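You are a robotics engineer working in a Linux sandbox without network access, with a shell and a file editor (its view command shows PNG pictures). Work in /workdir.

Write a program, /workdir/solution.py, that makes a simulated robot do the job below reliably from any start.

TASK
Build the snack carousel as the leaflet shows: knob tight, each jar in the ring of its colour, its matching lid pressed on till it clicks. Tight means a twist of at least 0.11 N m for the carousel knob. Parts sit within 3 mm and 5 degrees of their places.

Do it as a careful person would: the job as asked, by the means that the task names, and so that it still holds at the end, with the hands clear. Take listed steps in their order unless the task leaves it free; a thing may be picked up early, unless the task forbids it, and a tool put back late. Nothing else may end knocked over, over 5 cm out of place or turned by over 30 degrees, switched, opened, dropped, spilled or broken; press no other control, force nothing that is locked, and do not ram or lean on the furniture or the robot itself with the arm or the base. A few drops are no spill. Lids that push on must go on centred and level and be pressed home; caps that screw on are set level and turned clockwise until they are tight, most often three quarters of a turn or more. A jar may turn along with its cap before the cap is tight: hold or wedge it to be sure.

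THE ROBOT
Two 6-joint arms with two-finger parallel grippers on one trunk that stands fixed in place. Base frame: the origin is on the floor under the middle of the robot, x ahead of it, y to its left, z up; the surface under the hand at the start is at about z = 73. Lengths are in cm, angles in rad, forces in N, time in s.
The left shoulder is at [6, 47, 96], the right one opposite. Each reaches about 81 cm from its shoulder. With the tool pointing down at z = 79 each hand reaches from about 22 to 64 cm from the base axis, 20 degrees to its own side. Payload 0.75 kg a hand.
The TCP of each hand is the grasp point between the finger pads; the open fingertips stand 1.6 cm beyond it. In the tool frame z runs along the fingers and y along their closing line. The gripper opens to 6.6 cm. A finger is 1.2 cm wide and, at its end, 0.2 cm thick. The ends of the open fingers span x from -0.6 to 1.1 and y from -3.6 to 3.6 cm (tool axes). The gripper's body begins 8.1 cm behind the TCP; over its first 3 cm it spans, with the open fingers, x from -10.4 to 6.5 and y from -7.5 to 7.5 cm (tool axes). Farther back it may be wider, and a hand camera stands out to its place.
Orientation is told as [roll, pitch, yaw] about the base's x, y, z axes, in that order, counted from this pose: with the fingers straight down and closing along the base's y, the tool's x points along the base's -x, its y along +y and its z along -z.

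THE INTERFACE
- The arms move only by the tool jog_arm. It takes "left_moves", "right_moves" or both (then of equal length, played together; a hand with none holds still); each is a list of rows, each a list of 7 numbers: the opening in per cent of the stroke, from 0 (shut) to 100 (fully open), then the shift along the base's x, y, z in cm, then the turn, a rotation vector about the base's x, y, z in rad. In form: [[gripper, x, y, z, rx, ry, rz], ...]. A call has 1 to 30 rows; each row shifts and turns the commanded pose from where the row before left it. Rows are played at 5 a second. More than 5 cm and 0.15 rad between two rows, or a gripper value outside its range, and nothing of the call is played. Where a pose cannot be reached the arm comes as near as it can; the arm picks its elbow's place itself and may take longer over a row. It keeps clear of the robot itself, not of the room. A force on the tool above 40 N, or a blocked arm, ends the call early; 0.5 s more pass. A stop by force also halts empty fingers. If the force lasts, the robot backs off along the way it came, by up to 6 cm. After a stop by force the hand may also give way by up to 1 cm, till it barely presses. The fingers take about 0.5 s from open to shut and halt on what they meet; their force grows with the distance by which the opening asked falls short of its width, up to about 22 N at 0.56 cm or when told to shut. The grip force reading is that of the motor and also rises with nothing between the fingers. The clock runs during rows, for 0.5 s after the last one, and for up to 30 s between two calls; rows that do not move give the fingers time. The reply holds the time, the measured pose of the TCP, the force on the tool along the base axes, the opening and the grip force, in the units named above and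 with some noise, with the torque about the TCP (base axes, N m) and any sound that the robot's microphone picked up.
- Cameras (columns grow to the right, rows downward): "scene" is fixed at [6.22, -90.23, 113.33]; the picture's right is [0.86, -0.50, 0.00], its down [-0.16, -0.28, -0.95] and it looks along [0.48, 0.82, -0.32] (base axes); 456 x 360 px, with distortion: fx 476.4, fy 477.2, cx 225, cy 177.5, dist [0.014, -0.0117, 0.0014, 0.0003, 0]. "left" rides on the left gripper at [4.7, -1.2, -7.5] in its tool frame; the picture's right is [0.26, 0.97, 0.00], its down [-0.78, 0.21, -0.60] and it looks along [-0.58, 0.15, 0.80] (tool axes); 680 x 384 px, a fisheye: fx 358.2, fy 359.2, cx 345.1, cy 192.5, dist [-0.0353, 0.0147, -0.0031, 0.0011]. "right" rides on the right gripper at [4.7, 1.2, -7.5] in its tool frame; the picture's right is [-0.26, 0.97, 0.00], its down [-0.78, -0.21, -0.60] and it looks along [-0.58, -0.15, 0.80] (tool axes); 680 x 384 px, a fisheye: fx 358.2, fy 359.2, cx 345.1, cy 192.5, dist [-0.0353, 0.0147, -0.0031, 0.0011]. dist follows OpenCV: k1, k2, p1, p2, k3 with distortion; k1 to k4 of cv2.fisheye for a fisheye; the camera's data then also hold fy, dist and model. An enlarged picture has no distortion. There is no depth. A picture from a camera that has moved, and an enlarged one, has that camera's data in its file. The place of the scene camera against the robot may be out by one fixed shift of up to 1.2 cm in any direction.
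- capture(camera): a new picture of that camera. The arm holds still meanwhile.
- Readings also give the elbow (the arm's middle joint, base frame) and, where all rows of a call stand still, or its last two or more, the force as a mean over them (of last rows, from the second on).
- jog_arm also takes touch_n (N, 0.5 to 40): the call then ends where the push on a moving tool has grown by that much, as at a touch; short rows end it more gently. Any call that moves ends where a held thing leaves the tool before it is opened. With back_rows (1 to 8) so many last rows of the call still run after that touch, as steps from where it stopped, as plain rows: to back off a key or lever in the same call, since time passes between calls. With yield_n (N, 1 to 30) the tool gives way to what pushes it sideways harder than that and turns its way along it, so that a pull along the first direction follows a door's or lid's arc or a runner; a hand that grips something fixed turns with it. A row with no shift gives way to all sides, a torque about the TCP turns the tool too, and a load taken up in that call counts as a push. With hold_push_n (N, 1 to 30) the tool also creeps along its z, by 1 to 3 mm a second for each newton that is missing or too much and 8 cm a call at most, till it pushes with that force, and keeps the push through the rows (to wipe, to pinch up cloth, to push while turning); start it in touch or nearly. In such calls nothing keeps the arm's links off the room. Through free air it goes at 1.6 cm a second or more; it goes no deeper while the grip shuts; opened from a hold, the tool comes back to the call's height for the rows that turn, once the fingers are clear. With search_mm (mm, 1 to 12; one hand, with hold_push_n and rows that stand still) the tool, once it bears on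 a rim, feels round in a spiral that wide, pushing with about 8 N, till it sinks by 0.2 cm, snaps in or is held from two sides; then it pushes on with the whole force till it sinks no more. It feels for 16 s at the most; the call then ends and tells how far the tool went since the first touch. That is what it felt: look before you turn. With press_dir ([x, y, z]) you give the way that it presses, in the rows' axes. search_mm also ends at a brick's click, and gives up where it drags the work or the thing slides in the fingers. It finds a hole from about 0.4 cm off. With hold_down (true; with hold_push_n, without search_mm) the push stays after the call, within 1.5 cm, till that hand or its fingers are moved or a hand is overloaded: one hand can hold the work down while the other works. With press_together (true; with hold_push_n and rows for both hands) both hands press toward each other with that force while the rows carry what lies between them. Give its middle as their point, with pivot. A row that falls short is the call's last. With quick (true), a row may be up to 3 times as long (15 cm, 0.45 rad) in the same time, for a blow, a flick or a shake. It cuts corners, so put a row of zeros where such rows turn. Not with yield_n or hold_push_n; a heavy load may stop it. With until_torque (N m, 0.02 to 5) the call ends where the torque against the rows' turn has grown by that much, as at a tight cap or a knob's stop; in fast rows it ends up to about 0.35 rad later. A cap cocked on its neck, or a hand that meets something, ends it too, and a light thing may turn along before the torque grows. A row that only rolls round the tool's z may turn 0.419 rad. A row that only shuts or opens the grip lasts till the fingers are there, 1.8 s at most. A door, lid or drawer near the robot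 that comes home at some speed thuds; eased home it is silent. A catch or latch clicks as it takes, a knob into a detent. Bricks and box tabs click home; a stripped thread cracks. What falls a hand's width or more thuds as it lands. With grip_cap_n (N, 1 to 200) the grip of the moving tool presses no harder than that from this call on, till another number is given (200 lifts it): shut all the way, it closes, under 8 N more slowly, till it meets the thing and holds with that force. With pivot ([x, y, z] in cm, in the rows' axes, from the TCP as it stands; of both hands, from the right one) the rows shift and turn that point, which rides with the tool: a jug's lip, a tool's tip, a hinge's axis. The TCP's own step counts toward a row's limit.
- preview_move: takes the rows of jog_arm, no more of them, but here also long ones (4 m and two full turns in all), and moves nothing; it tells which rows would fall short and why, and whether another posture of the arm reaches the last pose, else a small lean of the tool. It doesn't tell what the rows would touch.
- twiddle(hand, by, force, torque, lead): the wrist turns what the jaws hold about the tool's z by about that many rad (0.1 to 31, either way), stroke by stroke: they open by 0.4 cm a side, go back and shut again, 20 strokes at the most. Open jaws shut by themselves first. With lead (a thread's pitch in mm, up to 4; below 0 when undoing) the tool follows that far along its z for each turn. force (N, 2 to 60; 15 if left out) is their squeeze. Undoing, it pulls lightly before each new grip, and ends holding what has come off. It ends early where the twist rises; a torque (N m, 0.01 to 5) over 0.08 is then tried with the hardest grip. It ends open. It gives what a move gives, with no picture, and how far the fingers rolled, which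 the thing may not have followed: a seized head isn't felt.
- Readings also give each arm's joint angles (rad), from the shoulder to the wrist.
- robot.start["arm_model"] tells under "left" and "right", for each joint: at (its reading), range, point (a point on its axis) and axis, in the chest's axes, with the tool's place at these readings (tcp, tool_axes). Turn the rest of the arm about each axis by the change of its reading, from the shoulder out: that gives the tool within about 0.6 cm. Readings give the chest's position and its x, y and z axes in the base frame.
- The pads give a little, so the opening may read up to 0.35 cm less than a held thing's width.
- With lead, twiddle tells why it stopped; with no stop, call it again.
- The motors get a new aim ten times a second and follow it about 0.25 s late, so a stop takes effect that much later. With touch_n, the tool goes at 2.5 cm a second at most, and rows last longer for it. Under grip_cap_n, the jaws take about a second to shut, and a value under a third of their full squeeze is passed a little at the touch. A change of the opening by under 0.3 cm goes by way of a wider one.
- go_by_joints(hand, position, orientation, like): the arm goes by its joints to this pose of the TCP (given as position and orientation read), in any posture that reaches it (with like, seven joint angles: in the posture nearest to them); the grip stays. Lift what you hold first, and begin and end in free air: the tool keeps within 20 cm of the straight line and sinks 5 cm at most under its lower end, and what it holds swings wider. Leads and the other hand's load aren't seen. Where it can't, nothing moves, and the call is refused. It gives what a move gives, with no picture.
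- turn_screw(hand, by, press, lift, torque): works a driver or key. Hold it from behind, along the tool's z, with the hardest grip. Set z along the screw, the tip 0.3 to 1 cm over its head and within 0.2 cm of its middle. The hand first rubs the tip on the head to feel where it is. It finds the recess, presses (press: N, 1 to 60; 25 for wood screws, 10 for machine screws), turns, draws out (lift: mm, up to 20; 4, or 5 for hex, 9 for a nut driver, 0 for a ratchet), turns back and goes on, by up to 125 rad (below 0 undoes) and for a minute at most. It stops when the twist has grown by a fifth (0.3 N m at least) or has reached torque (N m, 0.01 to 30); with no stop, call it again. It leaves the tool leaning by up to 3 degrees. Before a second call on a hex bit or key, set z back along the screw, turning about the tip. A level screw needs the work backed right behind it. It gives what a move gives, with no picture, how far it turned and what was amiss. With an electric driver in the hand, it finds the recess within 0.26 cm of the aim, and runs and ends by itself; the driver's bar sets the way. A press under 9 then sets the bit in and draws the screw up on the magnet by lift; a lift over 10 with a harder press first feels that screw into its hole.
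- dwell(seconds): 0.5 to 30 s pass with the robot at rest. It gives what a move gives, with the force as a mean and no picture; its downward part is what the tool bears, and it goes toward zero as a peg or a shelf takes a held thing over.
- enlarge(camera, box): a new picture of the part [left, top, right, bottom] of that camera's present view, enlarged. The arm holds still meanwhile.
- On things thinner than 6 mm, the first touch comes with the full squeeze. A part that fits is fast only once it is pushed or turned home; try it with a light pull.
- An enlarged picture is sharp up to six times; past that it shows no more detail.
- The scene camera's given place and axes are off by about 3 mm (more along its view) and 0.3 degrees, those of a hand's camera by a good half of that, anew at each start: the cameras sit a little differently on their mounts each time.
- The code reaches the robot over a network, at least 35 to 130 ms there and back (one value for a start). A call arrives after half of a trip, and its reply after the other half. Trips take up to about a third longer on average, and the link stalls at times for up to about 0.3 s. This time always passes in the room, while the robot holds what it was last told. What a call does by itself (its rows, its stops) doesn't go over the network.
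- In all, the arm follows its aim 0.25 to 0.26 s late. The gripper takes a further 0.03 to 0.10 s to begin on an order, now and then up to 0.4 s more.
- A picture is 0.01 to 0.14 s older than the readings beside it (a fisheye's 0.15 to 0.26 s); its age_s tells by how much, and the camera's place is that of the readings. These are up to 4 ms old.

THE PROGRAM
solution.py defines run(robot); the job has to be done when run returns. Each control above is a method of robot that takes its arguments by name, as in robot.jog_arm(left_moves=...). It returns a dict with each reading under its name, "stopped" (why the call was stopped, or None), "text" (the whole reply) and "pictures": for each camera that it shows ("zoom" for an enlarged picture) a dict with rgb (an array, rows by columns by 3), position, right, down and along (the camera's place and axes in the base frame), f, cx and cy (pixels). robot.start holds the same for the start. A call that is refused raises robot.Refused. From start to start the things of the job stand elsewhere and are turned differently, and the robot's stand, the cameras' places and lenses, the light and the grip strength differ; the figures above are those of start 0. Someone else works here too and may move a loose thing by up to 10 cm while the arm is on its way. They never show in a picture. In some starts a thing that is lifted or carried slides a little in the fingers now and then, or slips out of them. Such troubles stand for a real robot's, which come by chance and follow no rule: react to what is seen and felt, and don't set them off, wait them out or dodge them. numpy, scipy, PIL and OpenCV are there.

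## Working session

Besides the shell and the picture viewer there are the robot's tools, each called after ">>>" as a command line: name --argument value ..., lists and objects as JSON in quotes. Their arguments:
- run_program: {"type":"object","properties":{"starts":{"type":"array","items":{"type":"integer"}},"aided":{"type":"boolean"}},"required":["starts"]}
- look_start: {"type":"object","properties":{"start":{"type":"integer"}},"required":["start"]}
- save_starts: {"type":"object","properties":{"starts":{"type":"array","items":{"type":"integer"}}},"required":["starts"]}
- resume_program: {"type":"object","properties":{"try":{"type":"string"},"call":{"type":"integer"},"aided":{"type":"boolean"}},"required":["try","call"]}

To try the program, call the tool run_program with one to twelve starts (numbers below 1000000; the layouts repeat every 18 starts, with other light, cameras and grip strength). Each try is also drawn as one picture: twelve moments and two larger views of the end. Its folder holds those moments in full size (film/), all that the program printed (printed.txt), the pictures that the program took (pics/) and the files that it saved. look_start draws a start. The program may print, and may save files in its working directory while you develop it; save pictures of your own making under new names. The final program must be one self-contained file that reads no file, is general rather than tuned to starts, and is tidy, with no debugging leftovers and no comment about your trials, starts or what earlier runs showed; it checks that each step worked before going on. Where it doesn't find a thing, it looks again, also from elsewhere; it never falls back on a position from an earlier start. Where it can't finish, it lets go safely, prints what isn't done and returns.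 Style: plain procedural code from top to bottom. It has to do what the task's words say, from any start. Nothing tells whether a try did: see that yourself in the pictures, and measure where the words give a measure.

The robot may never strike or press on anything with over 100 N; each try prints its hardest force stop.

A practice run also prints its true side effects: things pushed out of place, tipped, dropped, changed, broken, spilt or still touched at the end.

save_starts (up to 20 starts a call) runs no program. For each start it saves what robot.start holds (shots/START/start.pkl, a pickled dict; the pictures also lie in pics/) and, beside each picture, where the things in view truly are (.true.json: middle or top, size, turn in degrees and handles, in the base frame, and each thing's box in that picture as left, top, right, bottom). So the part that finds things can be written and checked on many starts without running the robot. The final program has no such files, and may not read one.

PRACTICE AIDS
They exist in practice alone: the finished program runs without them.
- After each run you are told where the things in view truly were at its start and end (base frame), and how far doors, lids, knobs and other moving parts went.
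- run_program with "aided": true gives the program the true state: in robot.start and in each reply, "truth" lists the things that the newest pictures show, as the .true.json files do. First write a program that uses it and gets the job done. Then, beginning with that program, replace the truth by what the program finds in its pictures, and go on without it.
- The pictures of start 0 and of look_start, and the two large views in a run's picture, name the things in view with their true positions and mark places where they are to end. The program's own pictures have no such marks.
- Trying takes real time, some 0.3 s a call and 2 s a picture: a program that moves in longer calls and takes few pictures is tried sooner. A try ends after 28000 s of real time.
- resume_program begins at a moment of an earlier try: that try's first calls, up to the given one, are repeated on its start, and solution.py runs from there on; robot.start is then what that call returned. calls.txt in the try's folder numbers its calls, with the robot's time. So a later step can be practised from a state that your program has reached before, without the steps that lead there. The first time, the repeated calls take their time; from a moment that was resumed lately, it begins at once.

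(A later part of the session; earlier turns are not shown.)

View /workdir/runs/035_start47113/film.png

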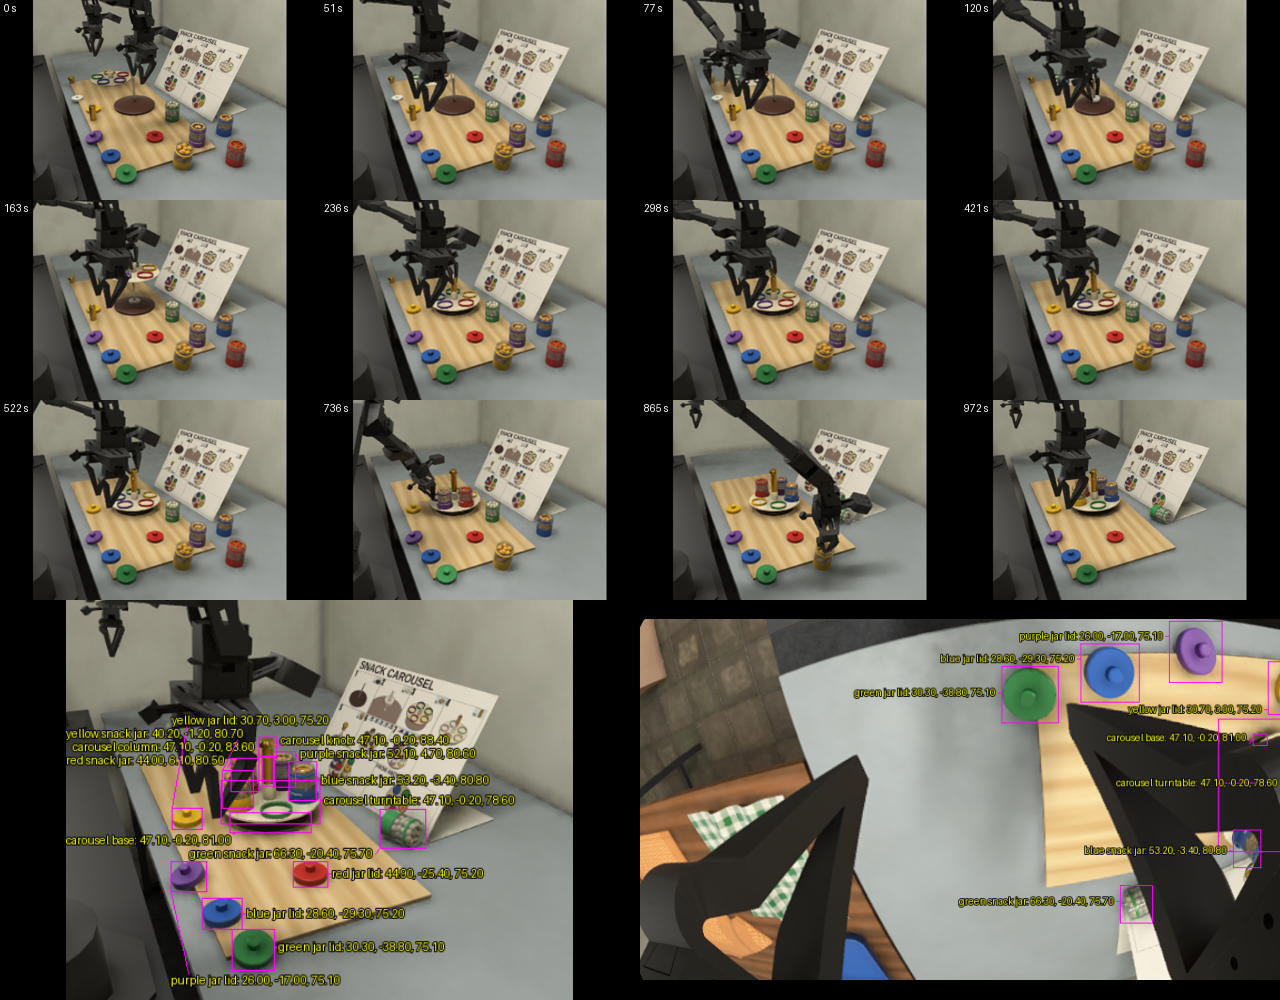

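```bash
cd /workdir
cat src/01_head.py src/02_geometry.py; sed -n 1,330p src/07_skills.py
```

```text
"""Builds the snack carousel: bearing ring, turntable, column, knob, five jars, five lids.

The hand cameras find each part by its colour and fit its outline. One Kalman filter keeps the
poses of the parts together with the errors of both arms, so that each picture also calibrates
the arm that took it. Lengths are in cm, angles in rad.
"""
from contextlib import suppress

import cv2
import numpy as np
from numpy.linalg import inv, norm
from scipy.spatial.transform import Rotation

DEGREE = np.pi / 180
AHEAD, LEFT, UP = np.eye(3)
OVERTURNED = np.diag([-1.0, 1, -1, 1])

# The arms.
JOINTS = [0, 1, 3, 4, 5, 6]
UPPER_ARM, FOREARM, HAND_LENGTH = np.array([5.955, 0, 30]), 30.0, 19.98
TOOL_IN_HAND = np.array([[0, 0, 1.0], [0, 1, 0], [-1, 0, 0]])
TOOL_DOWN = OVERTURNED[:3, :3]
WEIGHTS = np.array([6, 6.5, 3.5])                         # N, at the elbow, the wrist and the tool
SOFTNESS = np.array([20, 3.3, 3.1, 14, 12, 20]) / 1000    # how far a joint gives for each N m
STICKING = np.array([5.2, 2.2, 2.2, 1.5, 2, 4]) / 1000    # how far friction holds it back
STICKING_UNDER_LOAD = np.array([0, 1.75, 1.9, 0, 0, 0]) / 1000
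STROKE, FINGERTIP, PAD_MIDDLE = 6.6, 1.6, 0.3
CAMERA_PLACE = np.array([4.71, 1.25, -7.55])              # on the right tool; the left mirrors it

# The place of work.
TABLE_HEIGHT = 73.0
BOARD = np.array([17.0, 38.0, 0.9])                       # half depth, half width, thickness
LEAFLET_LEAST, LEAFLET_MOST = 19.0, 30.0                  # how far it reaches to either side
PLINTH_FRONT, PLINTH_TOP = 16.5, 84.0                     # what the arms stand on

# Paints: soft limits (none, full, full, none) of hue, saturation and brightness.
COLOURS = ["red", "yellow", "green", "blue", "purple"]    # the rings, counter-clockwise
PAINTS = {
    "red": ((-22, -12, 11, 17), (.25, .42, 2, 3), (.15, .3, 8, 9)),
    "yellow": ((31, 39, 58, 66), (.44, .54, 2, 3), (.2, .35, 8, 9)),
    "green": ((60, 80, 155, 175), (.12, .22, 2, 3), (.08, .16, 8, 9)),
    "blue": ((202, 212, 243, 255), (.09, .17, 2, 3), (.13, .22, 8, 9)),
    "purple": ((250, 262, 325, 342), (.12, .2, 2, 3), (.1, .2, 8, 9)),
    "brown": ((-10, 4, 26, 32), (.08, .17, .58, .7), (.1, .18, .56, .7)),
    "gold": ((24, 31, 50, 60), (.48, .58, 2, 3), (.1, .2, 8, 9)),
    "white": ((-99, -98, 458, 459), (-2, -1, .17, .26), (.62, .76, 8, 9)),
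    "wood": ((20, 29, 45, 56), (.2, .3, .5, .6), (.3, .45, 8, 9)),
}
YELLOW_IN_GLARE = ((42, 47, 62, 70), (.2, .28, 2, 3), (.6, .75, 8, 9))
WOOD_RGB = np.array([217, 181.5, 130]) / 255

# Each part is a stack of upright drums: x, y, outer radius, inner radius, bottom, top, paint,
# and the edges that show (t top rim, b bottom rim, s sides, h rim of the hole, f its floor).
RING_PLACES = [(7 * np.cos(a), 7 * np.sin(a)) for a in np.arange(5) * 72 * DEGREE]
SHAPES = {
    "base": [(0, 0, 8.5, 0, 0.1, 0.8, "brown", "tb"), (0, 0, 4.5, 0, 0.8, 1.6, "brown", ""),
             (0, 0, 0.5, 0, 1.9, 12.65, None, "s"), (0, 0, 0.39, 0, 12.65, 14.15, None, "s")],
    "bearing": [(0, 0, 2.43, 0.55, 0.8, 0.85, "white", "th"), (0, 0, 2.43, 0.55, 0.03, 0.8, None, "bs")],
    "turntable": [(0, 0, 10.44, 0, 0.05, 0.5, None, "tb"), (0, 0, 1.41, 0.54, 0.5, 3.9, None, "tsh")]
    + [(x, y, 3.12, 2.9, 0.5, 1.41, colour, "tbshf") for (x, y), colour in zip(RING_PLACES, COLOURS)],
    "column": [(0, 0, 1.2, 0.63, 0.05, 5.96, "gold", "tbsh")],
    "knob": [(0, 0, 1.2, 0, 0, 1.83, "gold", "bs"), (0, 0, 1.67, 0, 1.83, 2.55, "gold", "tbs"),
             (0, 0, 1.32, 0, 2.55, 3.1, "gold", "t")],
    "jar": [(0, 0, 2.7, 2.6, 0.1, 2.55, "own", "tbs"), (0, 0, 2.7, 2.5, 5.5, 5.9, "own", "tb"),
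            (0, 0, 2.3, 0, 0.1, 6.4, None, ""), (0, 0, 2.6, 2.6, 0, 7.0, None, "")],
    "lid": [(0, 0, 2.9, 0, 0.05, 1.17, "own", "tbs"), (0, 0, 0.89, 0, 1.3, 2.55, "own", "ts")],
}
LEAST_WORTH = {"base": .3, "turntable": .25, "bearing": .35, "column": .3, "knob": .3, "jar": .25, "lid": .4}

# Where each part is pinched: how high on its axis, how far behind the fingertips, and its width there.
GRIPS = {"bearing": (0.65, 0.3, 4.8), "turntable": (2.7, 1.0, 2.76), "column": (4.4, 1.0, 2.36),
         "knob": (2.15, 0.8, 3.2), "jar": (4.6, 1.2, 5.4), "lid": (2.0, 0.35, 1.78)}
FAR_JAR_GRIPS = [(5.5, 0.7), (5.8, 0.2)]
AZIMUTHS = np.arange(-180, 180, 10) * DEGREE
LEANS = np.r_[0:71:5, 90:131:20, -130:-49:20] * DEGREE    # against its axis; the last ones are for fallen parts
STAND_OFF, HOVER = 6.0, 1.6

# How high each part sits on its carrier, and how far above that it first meets it.
SEATS = {"bearing": (1.9, 12.3), "turntable": (2.8, 11.4), "column": (6.7, 7.5), "knob": (12.85, 1.35),
         "jar": (0.5, 0.9), "lid": (6.05, 0.95)}
SPINDLE_SHOULDER, THREAD_START, PITCH = 12.65, 13.6, 0.125
TIGHT, IDLE_TWIST = 0.11, 0.12                            # N m: what is asked, and what the joints alone read

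# Poses from which the right hand overlooks the table (x, y, z, azimuth, lean); the left mirrors them.
LOOKOUTS = [(24, -25, 103, 5, -8), (27, -9, 102, 25, -8), (25, -44, 102, 5, -5),
            (45, -28, 100, 0, 0), (43, -46, 100, 20, 15), (42, -14, 101, -10, 20),
            (42, -30, 100, 150, -5), (30, -14, 100, -55, -5), (28, -42, 98, 65, -5), (50, -48, 97, 55, 10)]
PARKED = 2

STEPS = [["bearing"], ["turntable"], ["column"], ["knob"],
         [f"{colour} jar" for colour in COLOURS], [f"{colour} lid" for colour in COLOURS]]
TRIES = 9

# The filter's numbers for one arm, and how little is known of them at first.
OFFSETS, SHIFT, MOUNT, PLAY = slice(0, 6), slice(6, 9), slice(9, 15), slice(15, 21)
ARM_DOUBT = np.r_[np.array([.9, .7, .7, 2.5, 2.5, 2.5]) * DEGREE, [.9] * 3, [.19] * 3, [.004] * 3, [.0007] * 6]
ARM_DRIFT = np.r_[np.array([.01, .02, .02, .05, .05, .05]) * DEGREE, [.01] * 3, [0] * 12]


class Record:
    """A plain bundle of named values."""

    def __init__(self, **values):
        self.__dict__.update(values)


class Setback(Exception):
    """A step did not work out as planned."""


# ---------------------------------------------------------------- geometry
# A pose is a 4 x 4 matrix. All helpers also take stacks of poses.

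def unit(v):
    return v / (np.linalg.norm(v, axis=-1, keepdims=True) + 1e-12)


def turn(vector):
    vector = np.array(vector, float)
    return Rotation.from_rotvec(vector.reshape(-1, 3)).as_matrix().reshape(vector.shape + (3,))


def turn_vector(axes):
    return Rotation.from_matrix(axes.reshape(-1, 3, 3)).as_rotvec().reshape(axes.shape[:-1])


def make_pose(place=(0, 0, 0), axes=np.eye(3)):
    place = np.asarray(place, float)
    pose = np.zeros(np.broadcast_shapes(place.shape[:-1], axes.shape[:-2]) + (4, 4))
    pose[..., :3, :3], pose[..., :3, 3], pose[..., 3, 3] = axes, place, 1
    return pose


def spun(angle):
    return make_pose(axes=turn(np.multiply.outer(angle, UP)))


def raised(height):
    return make_pose(np.multiply.outer(height, UP))


def nudge(pose, step):
    """Shifts the pose by step[:3] and turns it by step[3:] about its own origin."""
    return make_pose(pose[..., :3, 3] + step[..., :3], turn(step[..., 3:]) @ pose[..., :3, :3])


def step_between(first, second):
    """The step that nudges the first pose into the second."""
    axes = second[..., :3, :3] @ np.swapaxes(first[..., :3, :3], -1, -2)
    return np.concatenate([second[..., :3, 3] - first[..., :3, 3], turn_vector(axes)], -1)


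def carry(pose, points):
    return points @ np.swapaxes(pose[..., :3, :3], -1, -2) + pose[..., None, :3, 3]


def tilt_of(pose):
    return np.arccos(np.clip(pose[..., 2, 2], -1, 1))


def heading(vector):
    return np.arctan2(vector[..., 1], vector[..., 0])


def wrap(angle):
    return (angle + np.pi) % (2 * np.pi) - np.pi


def grid(*ranges):
    return np.stack(np.meshgrid(*ranges, indexing="ij"), -1).reshape(-1, len(ranges))


# -------------------------------------------------------------- kinematics

def links(arm, joints):
    """Elbow, wrist and tool pose at these joint angles."""
    q = np.moveaxis(np.asarray(joints), -1, 0)[..., None]
    waist = turn(arm.sign * q[0] * UP)
    elbow = arm.shoulder + waist @ turn(q[1] * LEFT) @ UPPER_ARM
    forearm = waist @ turn((q[1] + q[2] - np.pi / 2) * LEFT)
    wrist = elbow + FOREARM * forearm[..., 0]
    hand = forearm @ turn(arm.sign * q[3] * AHEAD) @ turn(q[4] * LEFT) @ turn(arm.sign * q[5] * AHEAD)
    return elbow, wrist, make_pose(wrist + HAND_LENGTH * hand[..., 0], hand @ TOOL_IN_HAND)


def joints_for(arm, pose):
    """Joint angles (elbow up, wrist bent down) for a tool pose; nan where it is out of reach."""
    wrist = pose[..., :3, 3] - HAND_LENGTH * pose[..., :3, 2] - arm.shoulder
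    span, upper = np.linalg.norm(wrist, axis=-1), np.linalg.norm(UPPER_ARM)
    rise = np.arcsin(wrist[..., 2] / span)
    at_shoulder = np.arccos(np.clip((span ** 2 + upper ** 2 - FOREARM ** 2) / (2 * span * upper), -1, 1))
    at_wrist = np.arccos(np.clip((span ** 2 + FOREARM ** 2 - upper ** 2) / (2 * span * FOREARM), -1, 1))
    shoulder = np.arctan2(UPPER_ARM[2], UPPER_ARM[0]) - rise - at_shoulder
    pitch = at_wrist - rise
    forearm = turn(np.multiply.outer(heading(wrist), UP)) @ turn(np.multiply.outer(pitch, LEFT))
    hand = np.swapaxes(forearm, -1, -2) @ pose[..., :3, :3] @ TOOL_IN_HAND.T
    joints = np.stack([arm.sign * heading(wrist), shoulder, pitch - shoulder + np.pi / 2,
                       arm.sign * np.arctan2(hand[..., 1, 0], -hand[..., 2, 0]),
                       np.arccos(np.clip(hand[..., 0, 0], -1, 1)),
                       arm.sign * np.arctan2(hand[..., 0, 1], hand[..., 0, 2])], -1)
    return np.where((span < upper + FOREARM)[..., None], joints, np.nan)


# ----------------------------------------------------------- looking round

def lookout(arm, number):
    x, y, z, azimuth, lean = LOOKOUTS[number]
    return leaning([x, y * arm.sign, z], azimuth * DEGREE * arm.sign, lean * DEGREE)


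def park(job, arm):
    if norm((where(job, arm) - lookout(arm, PARKED))[:3, 3]) > 6:
        travel(job, arm, lookout(arm, PARKED))


def make_way_for(job, arm):
    for other in job.arms.values():
        if other is not arm:
            park(job, other)


def look_from(job, arm, pose, wanted=None):
    make_way_for(job, arm)
    travel(job, arm, pose)
    if arm.grip < 100:
        set_grip(job, arm, STROKE)
    return look(job, arm, wanted)


def view(job, arm, thing, distance=20, used=()):
    place = middle_of(thing, where(job, thing))
    return look_from(job, arm, viewpoint(job, arm, thing, place, distance, used), thing)


def look_round(job, thing, place):
    """Looks for a lost thing round this place, from up to three sides."""
    arm, used = job.arms["left" if place[1] > 0 else "right"], []
    for distance in (27, 20, 27):
        if is_lost(thing):
            used.append(viewpoint(job, arm, thing, place, distance, used))
            look_from(job, arm, used[-1])


def find(job, thing):
    """Looks for a lost thing: round where it was, where something like it showed, and all over the table."""
    outlooks = [(arm, lookout(arm, number)) for arm in arms_for(job, thing)[::-1] for number in range(len(LOOKOUTS))]
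    hunches, visited = [], []
    if thing.known:
        hunches, thing.hunches = [(1, middle_of(thing, where(job, thing)))], []
    job.surveying = True
    while is_lost(thing) and outlooks:
        hunches += [(worth, place) for worth, place in thing.hunches if worth > 0.08 + 0.02 * len(visited)
                    and not is_taken(job, thing, place) and all(norm(place - other) > 4 for other in visited)]
        with suppress(Setback):
            if hunches:
                visited.append(max(hunches, key=lambda hunch: hunch[0])[1])
                look_round(job, thing, visited[-1])
            else:
                look_from(job, *outlooks.pop())
        hunches = []
    job.surveying = False


def survey(job):
    """Looks over the table with both hands, till every part has been seen."""
    left, right = job.arms.values()
    job.surveying = True
    for arm, numbers in ((right, [0, 1, 5, 3, 4, 2]), (left, [0, 2, 3, 1])):
        for number in numbers:
            with suppress(Setback):
                look_from(job, arm, lookout(arm, number))
    for thing in job.things.values():
        find(job, thing)
    if is_lost(job.things["base"]):
        raise Setback("the base is nowhere to be seen")


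def note_touch(job):
    """Whatever touches the carousel may shift the base, and rock or turn what rides on it."""
    play = {"base": doubt_of(0.08, 0, 0), "turntable": doubt_of(0.03, 0.02, 0.03, 0.05),
            "column": doubt_of(0.02, 0.005, 0.03), "jar": doubt_of(0.03, 0.003, 0.01)}
    for thing in job.things.values():
        if thing.kind in play and (thing.done or thing.kind == "base"):
            loosen(job, thing.slot, play[thing.kind])


def see(job, arm, thing, *doubts):
    """Looks at the thing, allowing for each of these doubts about where it is."""
    if thing.name not in look(job, arm, thing, doubts):
        raise Setback(f"the {thing.name} is not where it should be")


# -------------------------------------------------- taking and setting down

def set_grip(job, arm, width):
    arm.grip = min(100 * width / STROKE, 100)
    for _ in range(3):
        before = arm.opening
        play(job, arm, [arm.aim] * 2)
        if abs(arm.opening - min(width, STROKE)) < 0.15 or abs(arm.opening - before) < 0.05 or arm.squeeze > 12:
            return


def back_off(job, arm):
    glide(job, arm, backed_off(aimed_pose(job, arm)), 0.5)


def take(job, arm, thing, way):
    """Looks closely at the thing, pinches it and lifts it."""
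    width, planned = thing.width, where(job, thing)
    thing.sides_tried.append(way[0])
    make_way_for(job, arm)
    if abs(way[1]) > 32 * DEGREE and thing.name not in view(job, arm, thing):
        raise Setback(f"the {thing.name} is not where it should be")
    arm.grip = min(100 * (width + 1.4) / STROKE, 100)
    travel(job, arm, backed_off(grip_at(thing, where(job, thing), *way)))
    see(job, arm, thing, doubt_of(0.4, 0, 0) if thing.resting else doubt_of(0.4, 0.06, 0.2))
    costs = grip_costs(job, arm, thing, where(job, thing), 3, 1.4)
    if norm((where(job, thing) - planned)[:3, 2:] * [6, 1]) > 1.5 or costs[LEANS == way[1], AZIMUTHS == way[0]] > 9:
        raise Setback(f"the {thing.name} stands otherwise than planned")
    glide(job, arm, backed_off(grip_at(thing, where(job, thing), *way), 0.45))
    see(job, arm, thing, doubt_of(0.05, 0, 0))
    if norm((where(job, thing) - planned)[:3, 3]) > 1.8:
        raise Setback(f"the {thing.name} has been moved")
    glide(job, arm, grip_at(thing, where(job, thing), *way), 0.25)
    settle(job, arm, grip_at(thing, where(job, thing), *way), 0.13, 0.2)
    set_grip(job, arm, 0)
    if not -0.5 < arm.opening - width < 0.3:
        set_grip(job, arm, width + 1.4)
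        raise Setback(f"the fingers missed the {thing.name}")
    hand_over(job, thing, arm, doubt_of(0.12, 0.02))
    pinched = raised(thing.pinch[0])
    believe(job, lambda state: (nudge(thing.anchor, state[..., thing.slot]) @ pinched)[..., 1:2, 3], 0.04)
    arm.held, job.carousel_seen = thing, False
    glide(job, arm, raised(2.5) @ aimed_pose(job, arm))


def holding_at(job, arm, pose, azimuth):
    """The tool's pose, from this azimuth, that gives the held thing this place and axis."""
    tool = inv(where(job, arm.held)) @ where(job, arm)
    return unspun(pose) @ spun(azimuth - azimuth_of(tool)) @ tool


def see_in_hand(job, arm):
    """Between the fingers a thing may slide or swing, but hardly move along their closing line."""
    see(job, arm, arm.held, *[np.array([slide, 0.03, slide, 0.01 + swing / 8, swing, 0.01 + swing / 8])
                              for slide, swing in ((0.06, 0.02), (0.3, 0.15), (0.8, 0.04), (0.8, 0.35))])


def let_go(job, arm, carrier):
    thing, arm.held = arm.held, None
    hand_over(job, thing, carrier, doubt_of(0.15, 0.03, 0.3))
    set_grip(job, arm, thing.width + 0.8)
    back_off(job, arm)


def held_back(job, arm):
    """How far the tool has stayed above where it was sent."""
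    return (where(job, arm) - aimed_pose(job, arm))[2, 3]


def set_aside(job, arm):
    """Puts the held thing on a free spot of the board."""
    pose, azimuth = free_spot(job, arm, arm.held)
    make_way_for(job, arm)
    travel(job, arm, holding_at(job, arm, raised(3) @ pose, azimuth))
    loosen(job, arm.held.slot, doubt_of(0.2, 0.05))
    look(job, arm)
    for height in (0.9, 0.4, 0, -0.4):
        glide(job, arm, holding_at(job, arm, raised(height) @ pose, azimuth), 0.2, height > 0.5)
        if held_back(job, arm) > 0.3 + height / 4:
            break
    let_go(job, arm, None)


# ---------------------------------------------------------- fitting the parts

def over_seat(job, arm, height, azimuth):
    return holding_at(job, arm, seat_of(job, arm.held)[1] @ raised(height), azimuth)


def misfit(job, thing):
    """How far the thing is beside its seat, how far above it, and how much it is tilted against it."""
    pose = inv(seat_of(job, thing)[1]) @ where(job, thing)
    return norm(pose[:2, 3]), pose[2, 3], tilt_of(pose)


def bring_over(job, arm, azimuth):
    """Holds the thing just over where it meets its carrier, after a look at both."""
    entry = SEATS[arm.held.kind][1]
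    make_way_for(job, arm)
    travel(job, arm, over_seat(job, arm, entry + HOVER, azimuth))
    see_in_hand(job, arm)
    glide(job, arm, over_seat(job, arm, entry + 0.8, azimuth))
    see_in_hand(job, arm)
    if not job.carousel_seen and arm.held.kind != "turntable":
        raise Setback("the carousel is not where it was")
    settle(job, arm, over_seat(job, arm, entry + 0.45, azimuth), 0.09, 0.45)


def ease_down(job, arm, azimuth, bottom):
    """Lowers the held thing in short steps. Where it catches, it tries again a little to the side."""
    height = top = SEATS[arm.held.kind][1] + 0.4
    for number in range(7):
        shift = spun(2.4 * number) @ make_pose(0.1 * np.sqrt(number) * AHEAD) @ spun(-2.4 * number)
        if number:
            height = min(height + held_back(job, arm) + 0.4, top)
            glide(job, arm, shift @ over_seat(job, arm, height, azimuth), 0.3, height > top - 0.2)
        sinking = True
        while height > bottom and sinking:
            height, before = max(height - 0.4, bottom), where(job, arm)[2, 3]
            glide(job, arm, shift @ over_seat(job, arm, height, azimuth), 0.2, False)
            sinking = held_back(job, arm) < 0.4 + 1.5 * (before - where(job, arm)[2, 3])
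        if held_back(job, arm) < 0.4:
            break
    note_touch(job)
    see_in_hand(job, arm)
    aside, above, tilt = misfit(job, arm.held)
    if aside > 0.35 or above > bottom + 0.5 or tilt > (0.35 if arm.held.kind == "bearing" else 0.1):
        raise Setback(f"the {arm.held.name} caught on its way down")


def slide_down(job, arm, azimuth):
    """Threads the held part onto the spindle and guides it down till it rests."""
    top = SPINDLE_SHOULDER - 1 - SEATS[arm.held.kind][0]
    ease_down(job, arm, azimuth, top)
    for height in np.linspace(top, 0.1, int(top / 2) + 2)[1:]:
        glide(job, arm, over_seat(job, arm, height, azimuth), 0.3, False)
        if held_back(job, arm) > 0.6:
            break


def drop_into_ring(job, arm, azimuth):
    ease_down(job, arm, azimuth, 0.0)


def press_on(job, arm, azimuth):
    """Sets the held lid on its jar and presses harder and harder till it clicks."""
    lid, job.heard = arm.held, ""
    ease_down(job, arm, azimuth, 0.15)
    for force in range(6, 37, 3):
        if not clicked(job):
            arm.burden = -force
            play(job, arm, [arm.aim] * 2)
    while arm.burden < 0:
        arm.burden = min(arm.burden + 12, 0)
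        play(job, arm, [arm.aim])
    if not clicked(job):
        let_go(job, arm, seat_of(job, lid)[0])
        raise Setback(f"the {lid.name} did not click")


def clicked(job):
    return "snap" in job.heard or "click" in job.heard


def stroke_azimuths(costs):
    """The longest clockwise run of azimuths from which the hand holds the knob with ease."""
    easy = np.flatnonzero(costs < max(costs.min() + 1.2, 2))
    return AZIMUTHS[max(np.split(easy, np.flatnonzero(np.diff(easy) > 1) + 1), key=len)][::-1]


def start_thread(job, arm, azimuths):
    """Sets the held knob level on the spindle and gives it a first stroke, pressing lightly."""
    height = THREAD_START - SEATS["knob"][0]
    ease_down(job, arm, azimuths[0], height)
    follow(job, arm, readings_for(job, arm, over_seat(job, arm, height - 0.2, azimuths)), 0.8, False)


def is_tight(twists):
    """Whether the latest twists pass the idle ones by what is asked; the fewer they are, the more so."""
    return any(np.mean(twists[-count:]) - np.median(twists) > TIGHT + 0.2 / count for count in (1, 2, 4, 8))


def tighten(job, arm, knob):
    """Turns the knob clockwise, stroke by stroke about one pivot, till it twists back at the hand."""
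    costs = grip_costs(job, arm, knob, where(job, knob), 0.5, 2.4)[:9]
    lean = np.argmax([len(stroke_azimuths(row)) for row in costs])
    azimuths = stroke_azimuths(costs[lean])
    if len(azimuths) < 3:
        raise Setback("the hand has no room to turn the knob")
    pivot, twists = make_pose(where(job, knob)[:3, 3]), [IDLE_TWIST] * 12
    make_way_for(job, arm)
    arm.grip = 85
    travel(job, arm, backed_off(grip_at(knob, pivot, azimuths[0], LEANS[lean])))
    for stroke in range(int(10 * 2 * np.pi / np.ptp(azimuths))):
        note_touch(job)
        see(job, arm, knob, doubt_of(0.01, 0, 0.04), doubt_of(0.2, 0.05))
        drift = (where(job, knob) - pivot)[:3, 3]
        pivot[:3, 3] += drift if stroke == 0 or norm(drift[:2]) > 0.5 else drift * UP
        settle(job, arm, grip_at(knob, pivot, azimuths[0], LEANS[lean]), 0.18, 0.3, 2)
        set_grip(job, arm, 0)
        if abs(arm.opening - knob.width) > 0.4:
            raise Setback("the fingers missed the knob")
        step = np.interp(misfit(job, knob)[1], [0.16, 0.4], [0.17, 1.2])
        stops = np.linspace(azimuths[0], azimuths[-1], int(np.ptp(azimuths) / step) + 2)
        for first, last in zip(stops, stops[1:]):
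            tools = raised(-0.08) @ grip_at(knob, pivot, np.linspace(first, last, 8), LEANS[lean])
            follow(job, arm, readings_for(job, arm, tools), 1.2, False)
            twists.append(arm.load[5])
            if is_tight(twists):
                set_grip(job, arm, knob.width + 2.4)
                back_off(job, arm)
                loosen(job, loose_slot(job.things["turntable"]), doubt_of(0.5, 0.02, 0, 0.15))
                return view_carousel(job, arm)
        set_grip(job, arm, knob.width + 2.4)
        knob.anchor = raised(-PITCH * np.ptp(azimuths) / (2 * np.pi)) @ knob.anchor
        follow(job, arm, readings_for(job, arm, grip_at(knob, pivot, azimuths[::-1], LEANS[lean])), 1.3)
    raise Setback("the knob does not get tight")


def check_seated(job, arm, thing):
    """Makes sure, by sight, that the thing sits on its seat."""
    carrier, seat = seat_of(job, thing)
    on_carrier = inv(where(job, carrier)) @ seat @ spun(heading((inv(seat) @ where(job, thing))[:3, 0]))
    put(job, thing, carrier, on_carrier, doubt_of(0.12, 0.03, 0.25, 0.08))
    note_touch(job)
    seen, used = look(job, arm, thing), []
    while thing.name not in seen or np.any(np.abs(misfit(job, thing)) > [0.3, 0.3, 5 * DEGREE]):
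        if len(used) == 2:
            raise Setback(f"the {thing.name} does not sit in its place")
        used.append(where(job, arm))
        loosen(job, thing.slot, doubt_of(0.25, 0.06) * len(used))
        seen = view(job, arm, thing, 18, used)
    believe(job, lambda state: state[..., thing.slot[:5]], doubt_of(0.05, 0.02, 0.04)[:5])
    thing.done = True


def turn_turntable(job, arm, angle):
    """Draws the turntable round with the tips of the shut fingers."""
    turntable = job.things["turntable"]
    goal = heading(where(job, turntable)[:3, 0]) + angle
    make_way_for(job, arm)
```

```bash
cd /workdir && cat src/05_motion.py src/03_filter.py
```

```text
# ------------------------------------------------------------------ motion

def leaning(place, azimuth, lean):
    """The tool at this place, its fingers swung from straight down toward the azimuth."""
    swing = turn(np.multiply.outer(-np.asarray(lean), LEFT)) @ TOOL_DOWN
    return make_pose(place) @ spun(azimuth) @ make_pose(axes=swing)


def readings_for(job, arm, pose):
    """The joint readings at which the tool truly has this pose; nan where the arm can't well do it."""
    own = job.state[arm.slot]
    joints = joints_for(arm, make_pose(-own[SHIFT]) @ pose) - own[OFFSETS]
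    low = np.maximum(arm.limits[:, 0] + 0.06, [-2, -1, 0.45, -2.0, 0.12, -9])
    high = np.minimum(arm.limits[:, 1] - 0.01, [2, 9, 2.75, 2.0, 9, 9])
    return np.where(((joints > low) & (joints < high)).all(-1, keepdims=True), joints, np.nan)


def strain(joints):
    """How awkward a posture is: bowed far forward, stretched out, straight in the wrist or twisted."""
    excess = np.maximum((joints[..., [1, 2, 4]] - [1.12, 0.95, 0.55]) / [0.03, -0.3, -0.2], 0)
    return np.nan_to_num((excess ** 2).sum(-1) + 0.2 * joints[..., 3] ** 2 + 0.1 * joints[..., 5] ** 2, nan=np.inf)


def hand_balls(arm, opening):
    """Balls (x, y, z, radius) in the tool's frame that fill the hand."""
    finger = [(.3, .25, 1.15, .45), (.2, .5, .2, .7), (-.5, .9, -1.2, .75), (.7, .9, -1.2, .75),
              (-1, 1.25, -2.8, .95), (.9, 1.25, -2.8, .95), (-1.3, 1.7, -4.6, 1.2), (1.1, 1.7, -4.6, 1.2),
              (-1, 2.2, -6.6, 1.6), (1, 2.2, -6.6, 1.6)]
    balls = [(x, side * (y + opening / 2), z, radius) for x, y, z, radius in finger for side in (-1, 1)]
    balls += [(x, y, -9.25, 1.6) for x in (-.8, .8) for y in np.linspace(-6.3, 6.3, 6)]
    balls += [(5.2, 1.2 * arm.sign, -8.6, 1.8), (3, 1.2 * arm.sign, -9.5, 1.6), (-1.2, 0, -12.2, 3.2),
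              (-6, 0, -12.7, 2.6), (-9, 0, -12.7, 2.6), (0, 0, -16, 3.6)]
    return np.array(balls)


def load_balls(job, arm):
    """The hand's balls, with balls of no size on the rims of what it holds."""
    balls = hand_balls(arm, arm.grip * STROKE / 100 if arm.grip else arm.opening)
    if not arm.held:
        return balls
    points = [(radius * np.cos(a), radius * np.sin(a), height)
              for _, _, radius, _, low, high in arm.held.drums[:2] for height in (low, high)
              for a in np.arange(0, 2 * np.pi, min(0.8, 2 / radius))]
    points = carry(inv(where(job, arm)) @ where(job, arm.held), np.array(points + [(0, 0, 0)]))
    return np.vstack([balls, np.c_[points, np.zeros(len(points))]])


def box_distance(beyond):
    return norm(np.maximum(beyond, 0), axis=-1) + np.minimum(beyond.max(-1), 0)


def distance_to(job, thing, points):
    local = carry(inv(where(job, thing)), points)
    if thing.kind == "board":
        return box_distance(np.abs(local + BOARD * UP) - BOARD)
    x, y, radius, _, low, high = thing.drums.T
    out = np.hypot(local[..., :1] - x, local[..., 1:2] - y) - radius
    return box_distance(np.stack([out, np.maximum(low - local[..., 2:], local[..., 2:] - high)], -1)).min(-1)


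def distance_to_leaflet(job, points, right_end):
    """The leaflet leans back behind the board."""
    x, y, z = np.moveaxis(carry(inv(where(job, job.things["board"])), points), -1, 0)
    return box_distance(np.stack([0.89 * (18 - x) + 0.45 * z, right_end - y, y - LEAFLET_MOST, z - 29], -1))


def leaflet_end(job):
    """How far to the right the leaflet may reach: not to where a part has stood."""
    to_board = inv(where(job, job.things["board"]))
    places = [(to_board @ where(job, thing))[:2, 3] for thing in job.things.values()
              if not is_lost(thing) and thing.carrier is None]
    job.leaflet_end = max([job.leaflet_end] + [y + 6.5 for x, y in places if x > 19 and y < -LEAFLET_LEAST])
    return job.leaflet_end


def clearance(job, arm, joints, balls, ignore=(), floor_slack=0.0):
    """The least gap between the arm, at each of these joint readings, and all that is around it."""
    own = job.state[arm.slot]
    gaps = np.full(joints.shape[:-1], -np.inf)
    valid = np.isfinite(joints).all(-1)
    if not valid.any():
        return gaps
    elbow, wrist, tool = links(arm, joints[valid] + own[OFFSETS])
    forearm = np.linspace(wrist, elbow, 7, axis=1)[:, :5]
    points = np.concatenate([carry(tool, balls[:, :3]), forearm], 1) + own[SHIFT]
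    nearest = np.minimum(points[..., 2] - TABLE_HEIGHT + floor_slack,
                         box_distance(points[..., ::2] - [PLINTH_FRONT + 1, PLINTH_TOP + 1]))
    for thing in job.things.values():
        if thing.known and thing.kind == "board":
            nearest = np.minimum(nearest, distance_to(job, thing, points) + floor_slack)
            nearest = np.minimum(nearest, distance_to_leaflet(job, points, leaflet_end(job)))
        elif thing.known and thing.carrier is not arm and thing.name not in ignore:
            close = norm(points - where(job, thing)[:3, 3], axis=-1) < thing.drums[:, 2:].max() + 10
            nearest[close] = np.minimum(nearest[close], distance_to(job, thing, points[close]))
    gaps[valid] = (nearest - np.r_[balls[:, 3], [3.8] * 5]).min(-1)
    return gaps


def line(first, second, count=8):
    return nudge(first, np.linspace(0, 1, count)[:, None] * step_between(first, second))


def paced(arm, path, speed):
    """Cuts a path of joint readings into rows, gently started and ended; speed 1 is the fastest."""
    tools = links(arm, path)[2]
    steps = step_between(tools[:-1], tools[1:])
    lengths = np.max([norm(steps[:, :3], axis=1) / 3.0, norm(steps[:, 3:], axis=1) / 0.1,
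                      np.abs(np.diff(path, axis=0)).max(1) / 0.16], 0)
    along = np.r_[0, np.cumsum(lengths + 1e-9)] / speed
    ramp = np.arange(int(along[-1] + 2.6)) + 0.6
    shares = np.cumsum(np.minimum(np.minimum(ramp, ramp[::-1]) / 2, 1))
    return np.transpose([np.interp(shares / shares[-1] * along[-1], along, joint) for joint in path.T])


def joint_torques(arm, joints):
    """What the arm's weight and the burden on its tool put on each joint, in N m."""
    elbow, wrist, tool = links(arm, np.vstack([joints, joints + 1e-5 * np.eye(6)]))
    energy = np.c_[elbow[:, 2], wrist[:, 2], tool[:, 2, 3]] @ (WEIGHTS + [0, 0, arm.burden]) / 100
    return (energy[0] - energy[1:]) / 1e-5


def command_for(arm, aim):
    """The pose to ask for: it leads every joint by what load and friction take from it."""
    torques = joint_torques(arm, aim)
    lead = arm.sense * (STICKING + STICKING_UNDER_LOAD * np.abs(torques)) - SOFTNESS * torques
    return links(arm, aim + lead)[2]


def play(job, arm, aims):
    """Plays a row for each aim, and notes what was heard and whether the hand lost what it held."""
    rows, job.mover = [], arm
    for aim in aims:
        arm.sense = np.clip(arm.sense + (aim - arm.aim) / 0.0006, -1, 1)
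        command = command_for(arm, aim)
        step = step_between(arm.command, command)
        pieces = int(max(norm(step[:3]) / 4.9, norm(step[3:]) / 0.148)) + 1
        rows += [[float(arm.grip)] + (step / pieces).round(7).tolist()] * pieces
        arm.aim, arm.command = aim, command
    for first in range(0, len(rows), 30):
        reply = job.robot.jog_arm(**{arm.name + "_moves": rows[first:first + 30]})
        take_readings(job, reply)
        job.heard += str(reply.get("heard", ""))
        cut_short = reply["stopped"] or next((key for key in reply if "out of reach" in key), None)
        if cut_short:
            arm.aim, arm.sense, arm.burden = arm.joints, np.zeros(6), 0.0
            arm.command = command_for(arm, arm.aim)
            break
    if arm.held and arm.opening < min(arm.held.width - 1.1, 2):
        thing, arm.held = arm.held, None
        lose(job, thing)
        raise Setback(f"the {thing.name} slipped out of the fingers")
    if cut_short:
        raise Setback(cut_short)


def follow(job, arm, path, speed=1.0, free=True):
    """Moves along a path of joint readings. In free air, what it ends off by corrects later moves."""
    if not np.isfinite(path).all():
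        raise Setback(f"the {arm.name} arm does not reach there")
    start, aims = arm.aim, paced(arm, np.vstack([arm.aim, path]), speed)
    play(job, arm, np.vstack([aims, aims[-1]]))
    if free:
        began, aimed, ended = links(arm, [start, arm.aim, arm.joints])[2]
        error = step_between(aimed, ended)
        scatter = doubt_of(0.1, 0.005) * np.interp(norm((aimed - began)[:3, 3]), [1, 4], [4, 1])
        arm.command = nudge(arm.command, error - 0.72 * np.clip(error, -scatter, scatter))
        arm.aim = arm.joints


def aimed_pose(job, arm):
    own = job.state[arm.slot]
    return make_pose(own[SHIFT]) @ links(arm, arm.aim + own[OFFSETS])[2]


def glide(job, arm, pose, speed=0.4, free=True):
    """Moves the tool to the pose along a straight line."""
    return follow(job, arm, readings_for(job, arm, line(aimed_pose(job, arm), pose)[1:]), speed, free)


def settle(job, arm, pose, aside, height, tries=4):
    """Edges the tool on until it is at the pose, to within so much to the side and in height."""
    for _ in range(tries):
        error = step_between(where(job, arm), pose)
        if norm(error / doubt_of(aside, aside / 6, height, aside / 3)) < 1:
            break
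        glide(job, arm, pose)


def way_up(job, arm, pose):
    """Joint readings along a way straight up from the pose, drawn in where the arm is too short."""
    inward = unit((arm.shoulder - pose[:3, 3]) * [1, 1, 0])
    way = []
    for height in np.arange(0, 26, 2.0):
        shifts = height * UP + np.outer([0, .1, .2, .35, .5, -.2], height * inward)
        joints = readings_for(job, arm, make_pose(shifts) @ pose)
        way += list(joints[np.isfinite(joints).all(1)][:1])
    return np.array(way).reshape(-1, 6)


def travel(job, arm, pose):
    """Takes the tool up, across and down to the pose, over all that stands or may have been put in the way."""
    start, balls = aimed_pose(job, arm), load_balls(job, arm)
    if not np.isfinite(readings_for(job, arm, pose)).all():
        raise Setback(f"the {arm.name} arm does not reach there")
    if norm(step_between(start, pose) * [1, 1, 0.3, 8, 8, 8]) < 1.5:
        return glide(job, arm, pose)
    up, down = np.vstack([arm.aim, way_up(job, arm, start)[1:]]), way_up(job, arm, pose)
    clear_up, clear_down = (np.flatnonzero(clearance(job, arm, way, balls, (), -7) > 2.5) for way in (up, down))
    for i, j in sorted(grid(clear_up, clear_down), key=sum):
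        across = np.linspace(up[i], down[j], int(np.abs(down[j] - up[i]).max() / 0.04) + 2)
        if clearance(job, arm, across, balls, (), -7).min() > 2.2:
            return follow(job, arm, np.vstack([up[:i], across, down[:j][::-1]]), 0.8 if arm.held else 1.0)
    raise Setback(f"the {arm.name} arm has no free way")


# -------------------------------------------------------------- the filter
# The state holds each arm's errors and each thing's pose on its carrier: the room (None), a
# hand or another thing. Functions of the state also take a stack of states.

def new_job(robot):
    job = Record(robot=robot, arms={}, things={}, heard="", leaflet_end=-LEAFLET_MOST, at_work=None,
                 mover=None, surveying=False, carousel_seen=False)
    size = 0
    for name, sign in (("left", -1), ("right", 1)):
        model = robot.start["arm_model"][name]
        tool, camera = reported_tool(robot.start, name), reported_camera(robot.start["pictures"][name])
        job.arms[name] = Record(
            name=name, kind="arm", sign=sign, slot=np.arange(size, size + len(ARM_DOUBT)),
            shoulder=np.add(model["point"][1], robot.start["chest position"]),
            limits=np.array(model["range"])[JOINTS], command=make_pose(tool[:3, 3] + 0.8 * UP, TOOL_DOWN),
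            sense=np.zeros(6), grip=100, held=None, burden=0.0, balance=None, camera_shifts=[],
            camera=make_pose(CAMERA_PLACE * [1, sign, 1], (inv(tool) @ camera)[:3, :3]))
        size += len(ARM_DOUBT)
    names = ["board", "base", "turntable"] + [f"{c} {kind}" for kind in ("lid", "jar") for c in COLOURS]
    for name in names + ["bearing", "column", "knob"]:
        colour, _, kind = name.rpartition(" ")
        shape = SHAPES.get(kind, [])
        *pinch, width = GRIPS.get(kind, [0])
        job.things[name] = Record(
            name=name, kind=kind, colour=colour, slot=np.arange(size, size + 6), anchor=np.eye(4),
            carrier=None, known=False, resting=False, done=False, misses=0, worth=0, setbacks=0,
            drums=np.array([drum[:6] for drum in shape]), edges=[drum[7] for drum in shape],
            paints=[colour if drum[6] == "own" else drum[6] for drum in shape], pinch=pinch, width=width,
            hunches=[], sides_tried=[])
        size += 6
    job.state, job.spread = np.zeros(size), np.zeros((size, size))
    take_readings(job, robot.start)
    for arm in job.arms.values():
        arm.aim = arm.joints
        forget(job, arm.slot, ARM_DOUBT)
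    put(job, job.things["board"], None, make_pose([44, 0, TABLE_HEIGHT + BOARD[2]]), doubt_of(6, 0, 0, 0.08))
    job.things["board"].resting = True
    return job


def reported_tool(reply, name):
    axes = Rotation.from_euler("xyz", reply[name + "_orientation"]).as_matrix() @ TOOL_DOWN
    return make_pose(reply[name + "_position"], axes)


def reported_camera(shot):
    axes = np.transpose([shot["right"], shot["down"], shot["along"]])
    return make_pose(shot["position"], turn(turn_vector(axes)))


def refine_joints(arm, tool):
    """A pose of the tool is read more finely than the joint angles are."""
    joints = joints_for(arm, tool)
    if np.abs(joints - arm.joints).max() < 0.02:
        arm.joints = joints


def take_readings(job, reply):
    for arm in job.arms.values():
        arm.joints = np.array(reply[arm.name + "_joint angles"])[JOINTS]
        refine_joints(arm, reported_tool(reply, arm.name))
        arm.opening, arm.squeeze = reply[arm.name + "_opening"], reply[arm.name + "_gripper_force"]
        arm.load = np.r_[reply[arm.name + "_ft_force"], reply[arm.name + "_moment"]]


def pose_of(item, state):
    """Where a thing, or an arm's tool, truly is."""
    if item is None:
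        return np.eye(4)
    own = state[..., item.slot]
    if item.kind == "arm":
        return make_pose(own[..., SHIFT]) @ links(item, item.joints + own[..., OFFSETS] + own[..., PLAY])[2]
    return pose_of(item.carrier, state) @ nudge(item.anchor, own)


def mount_of(arm, state):
    return nudge(arm.camera, state[..., arm.slot[MOUNT]])


def camera_of(arm, state):
    return pose_of(arm, state) @ mount_of(arm, state)


def where(job, item):
    return pose_of(item, job.state)


def linearise(measure, state):
    values = measure(np.vstack([state, state + 1e-5 * np.eye(len(state))]))
    return values[0], (values[1:] - values[0]).T / 1e-5


def believe(job, measure, doubt):
    """Takes in that measure(state) is zero, to within doubt (deviations or a covariance)."""
    state = job.state
    for _ in range(3):
        value, slope = linearise(measure, state)
        noise = doubt if np.ndim(doubt) == 2 else np.diag(np.square(doubt) * np.ones(len(value)))
        gain = job.spread @ slope.T @ inv(slope @ job.spread @ slope.T + noise)
        state = job.state - gain @ (value + slope @ (job.state - state))
    keep = np.eye(len(state)) - gain @ slope
    job.state, job.spread = state, keep @ job.spread @ keep.T + gain @ noise @ gain.T


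def forget(job, slot, doubt):
    job.state[slot] = job.spread[slot] = job.spread[:, slot] = 0
    loosen(job, slot, doubt)


def loosen(job, slot, doubt):
    job.spread[slot, slot] += np.square(doubt)


def loose_slot(thing):
    """The numbers that change when the thing is pushed: the fitted turntable shifts only with the base."""
    if thing.kind == "turntable" and thing.done:
        return np.r_[thing.carrier.slot[:2], thing.slot[2:]]
    return thing.slot


def put(job, thing, carrier, pose, doubt):
    """Starts afresh with the thing at this pose on its carrier."""
    thing.carrier, thing.anchor, thing.known, thing.resting, thing.misses = carrier, pose, True, False, 0
    forget(job, thing.slot, doubt)


def hand_over(job, thing, carrier, doubt):
    """Gives the thing, where it is, to another carrier."""
    def on_carrier(state):
        return inv(pose_of(carrier, state)) @ pose_of(thing, state)

    anchor = on_carrier(job.state)
    change = np.eye(len(job.state))
    change[thing.slot] = linearise(lambda state: step_between(anchor, on_carrier(state)), job.state)[1]
    job.spread = change @ job.spread @ change.T
    job.state[thing.slot] = 0
    thing.carrier, thing.anchor, thing.resting = carrier, anchor, False
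    loosen(job, thing.slot, doubt)


def doubt_of(place, tilt, height=None, yaw=None):
    return np.array([place, place, place if height is None else height, tilt, tilt, tilt if yaw is None else yaw])
```

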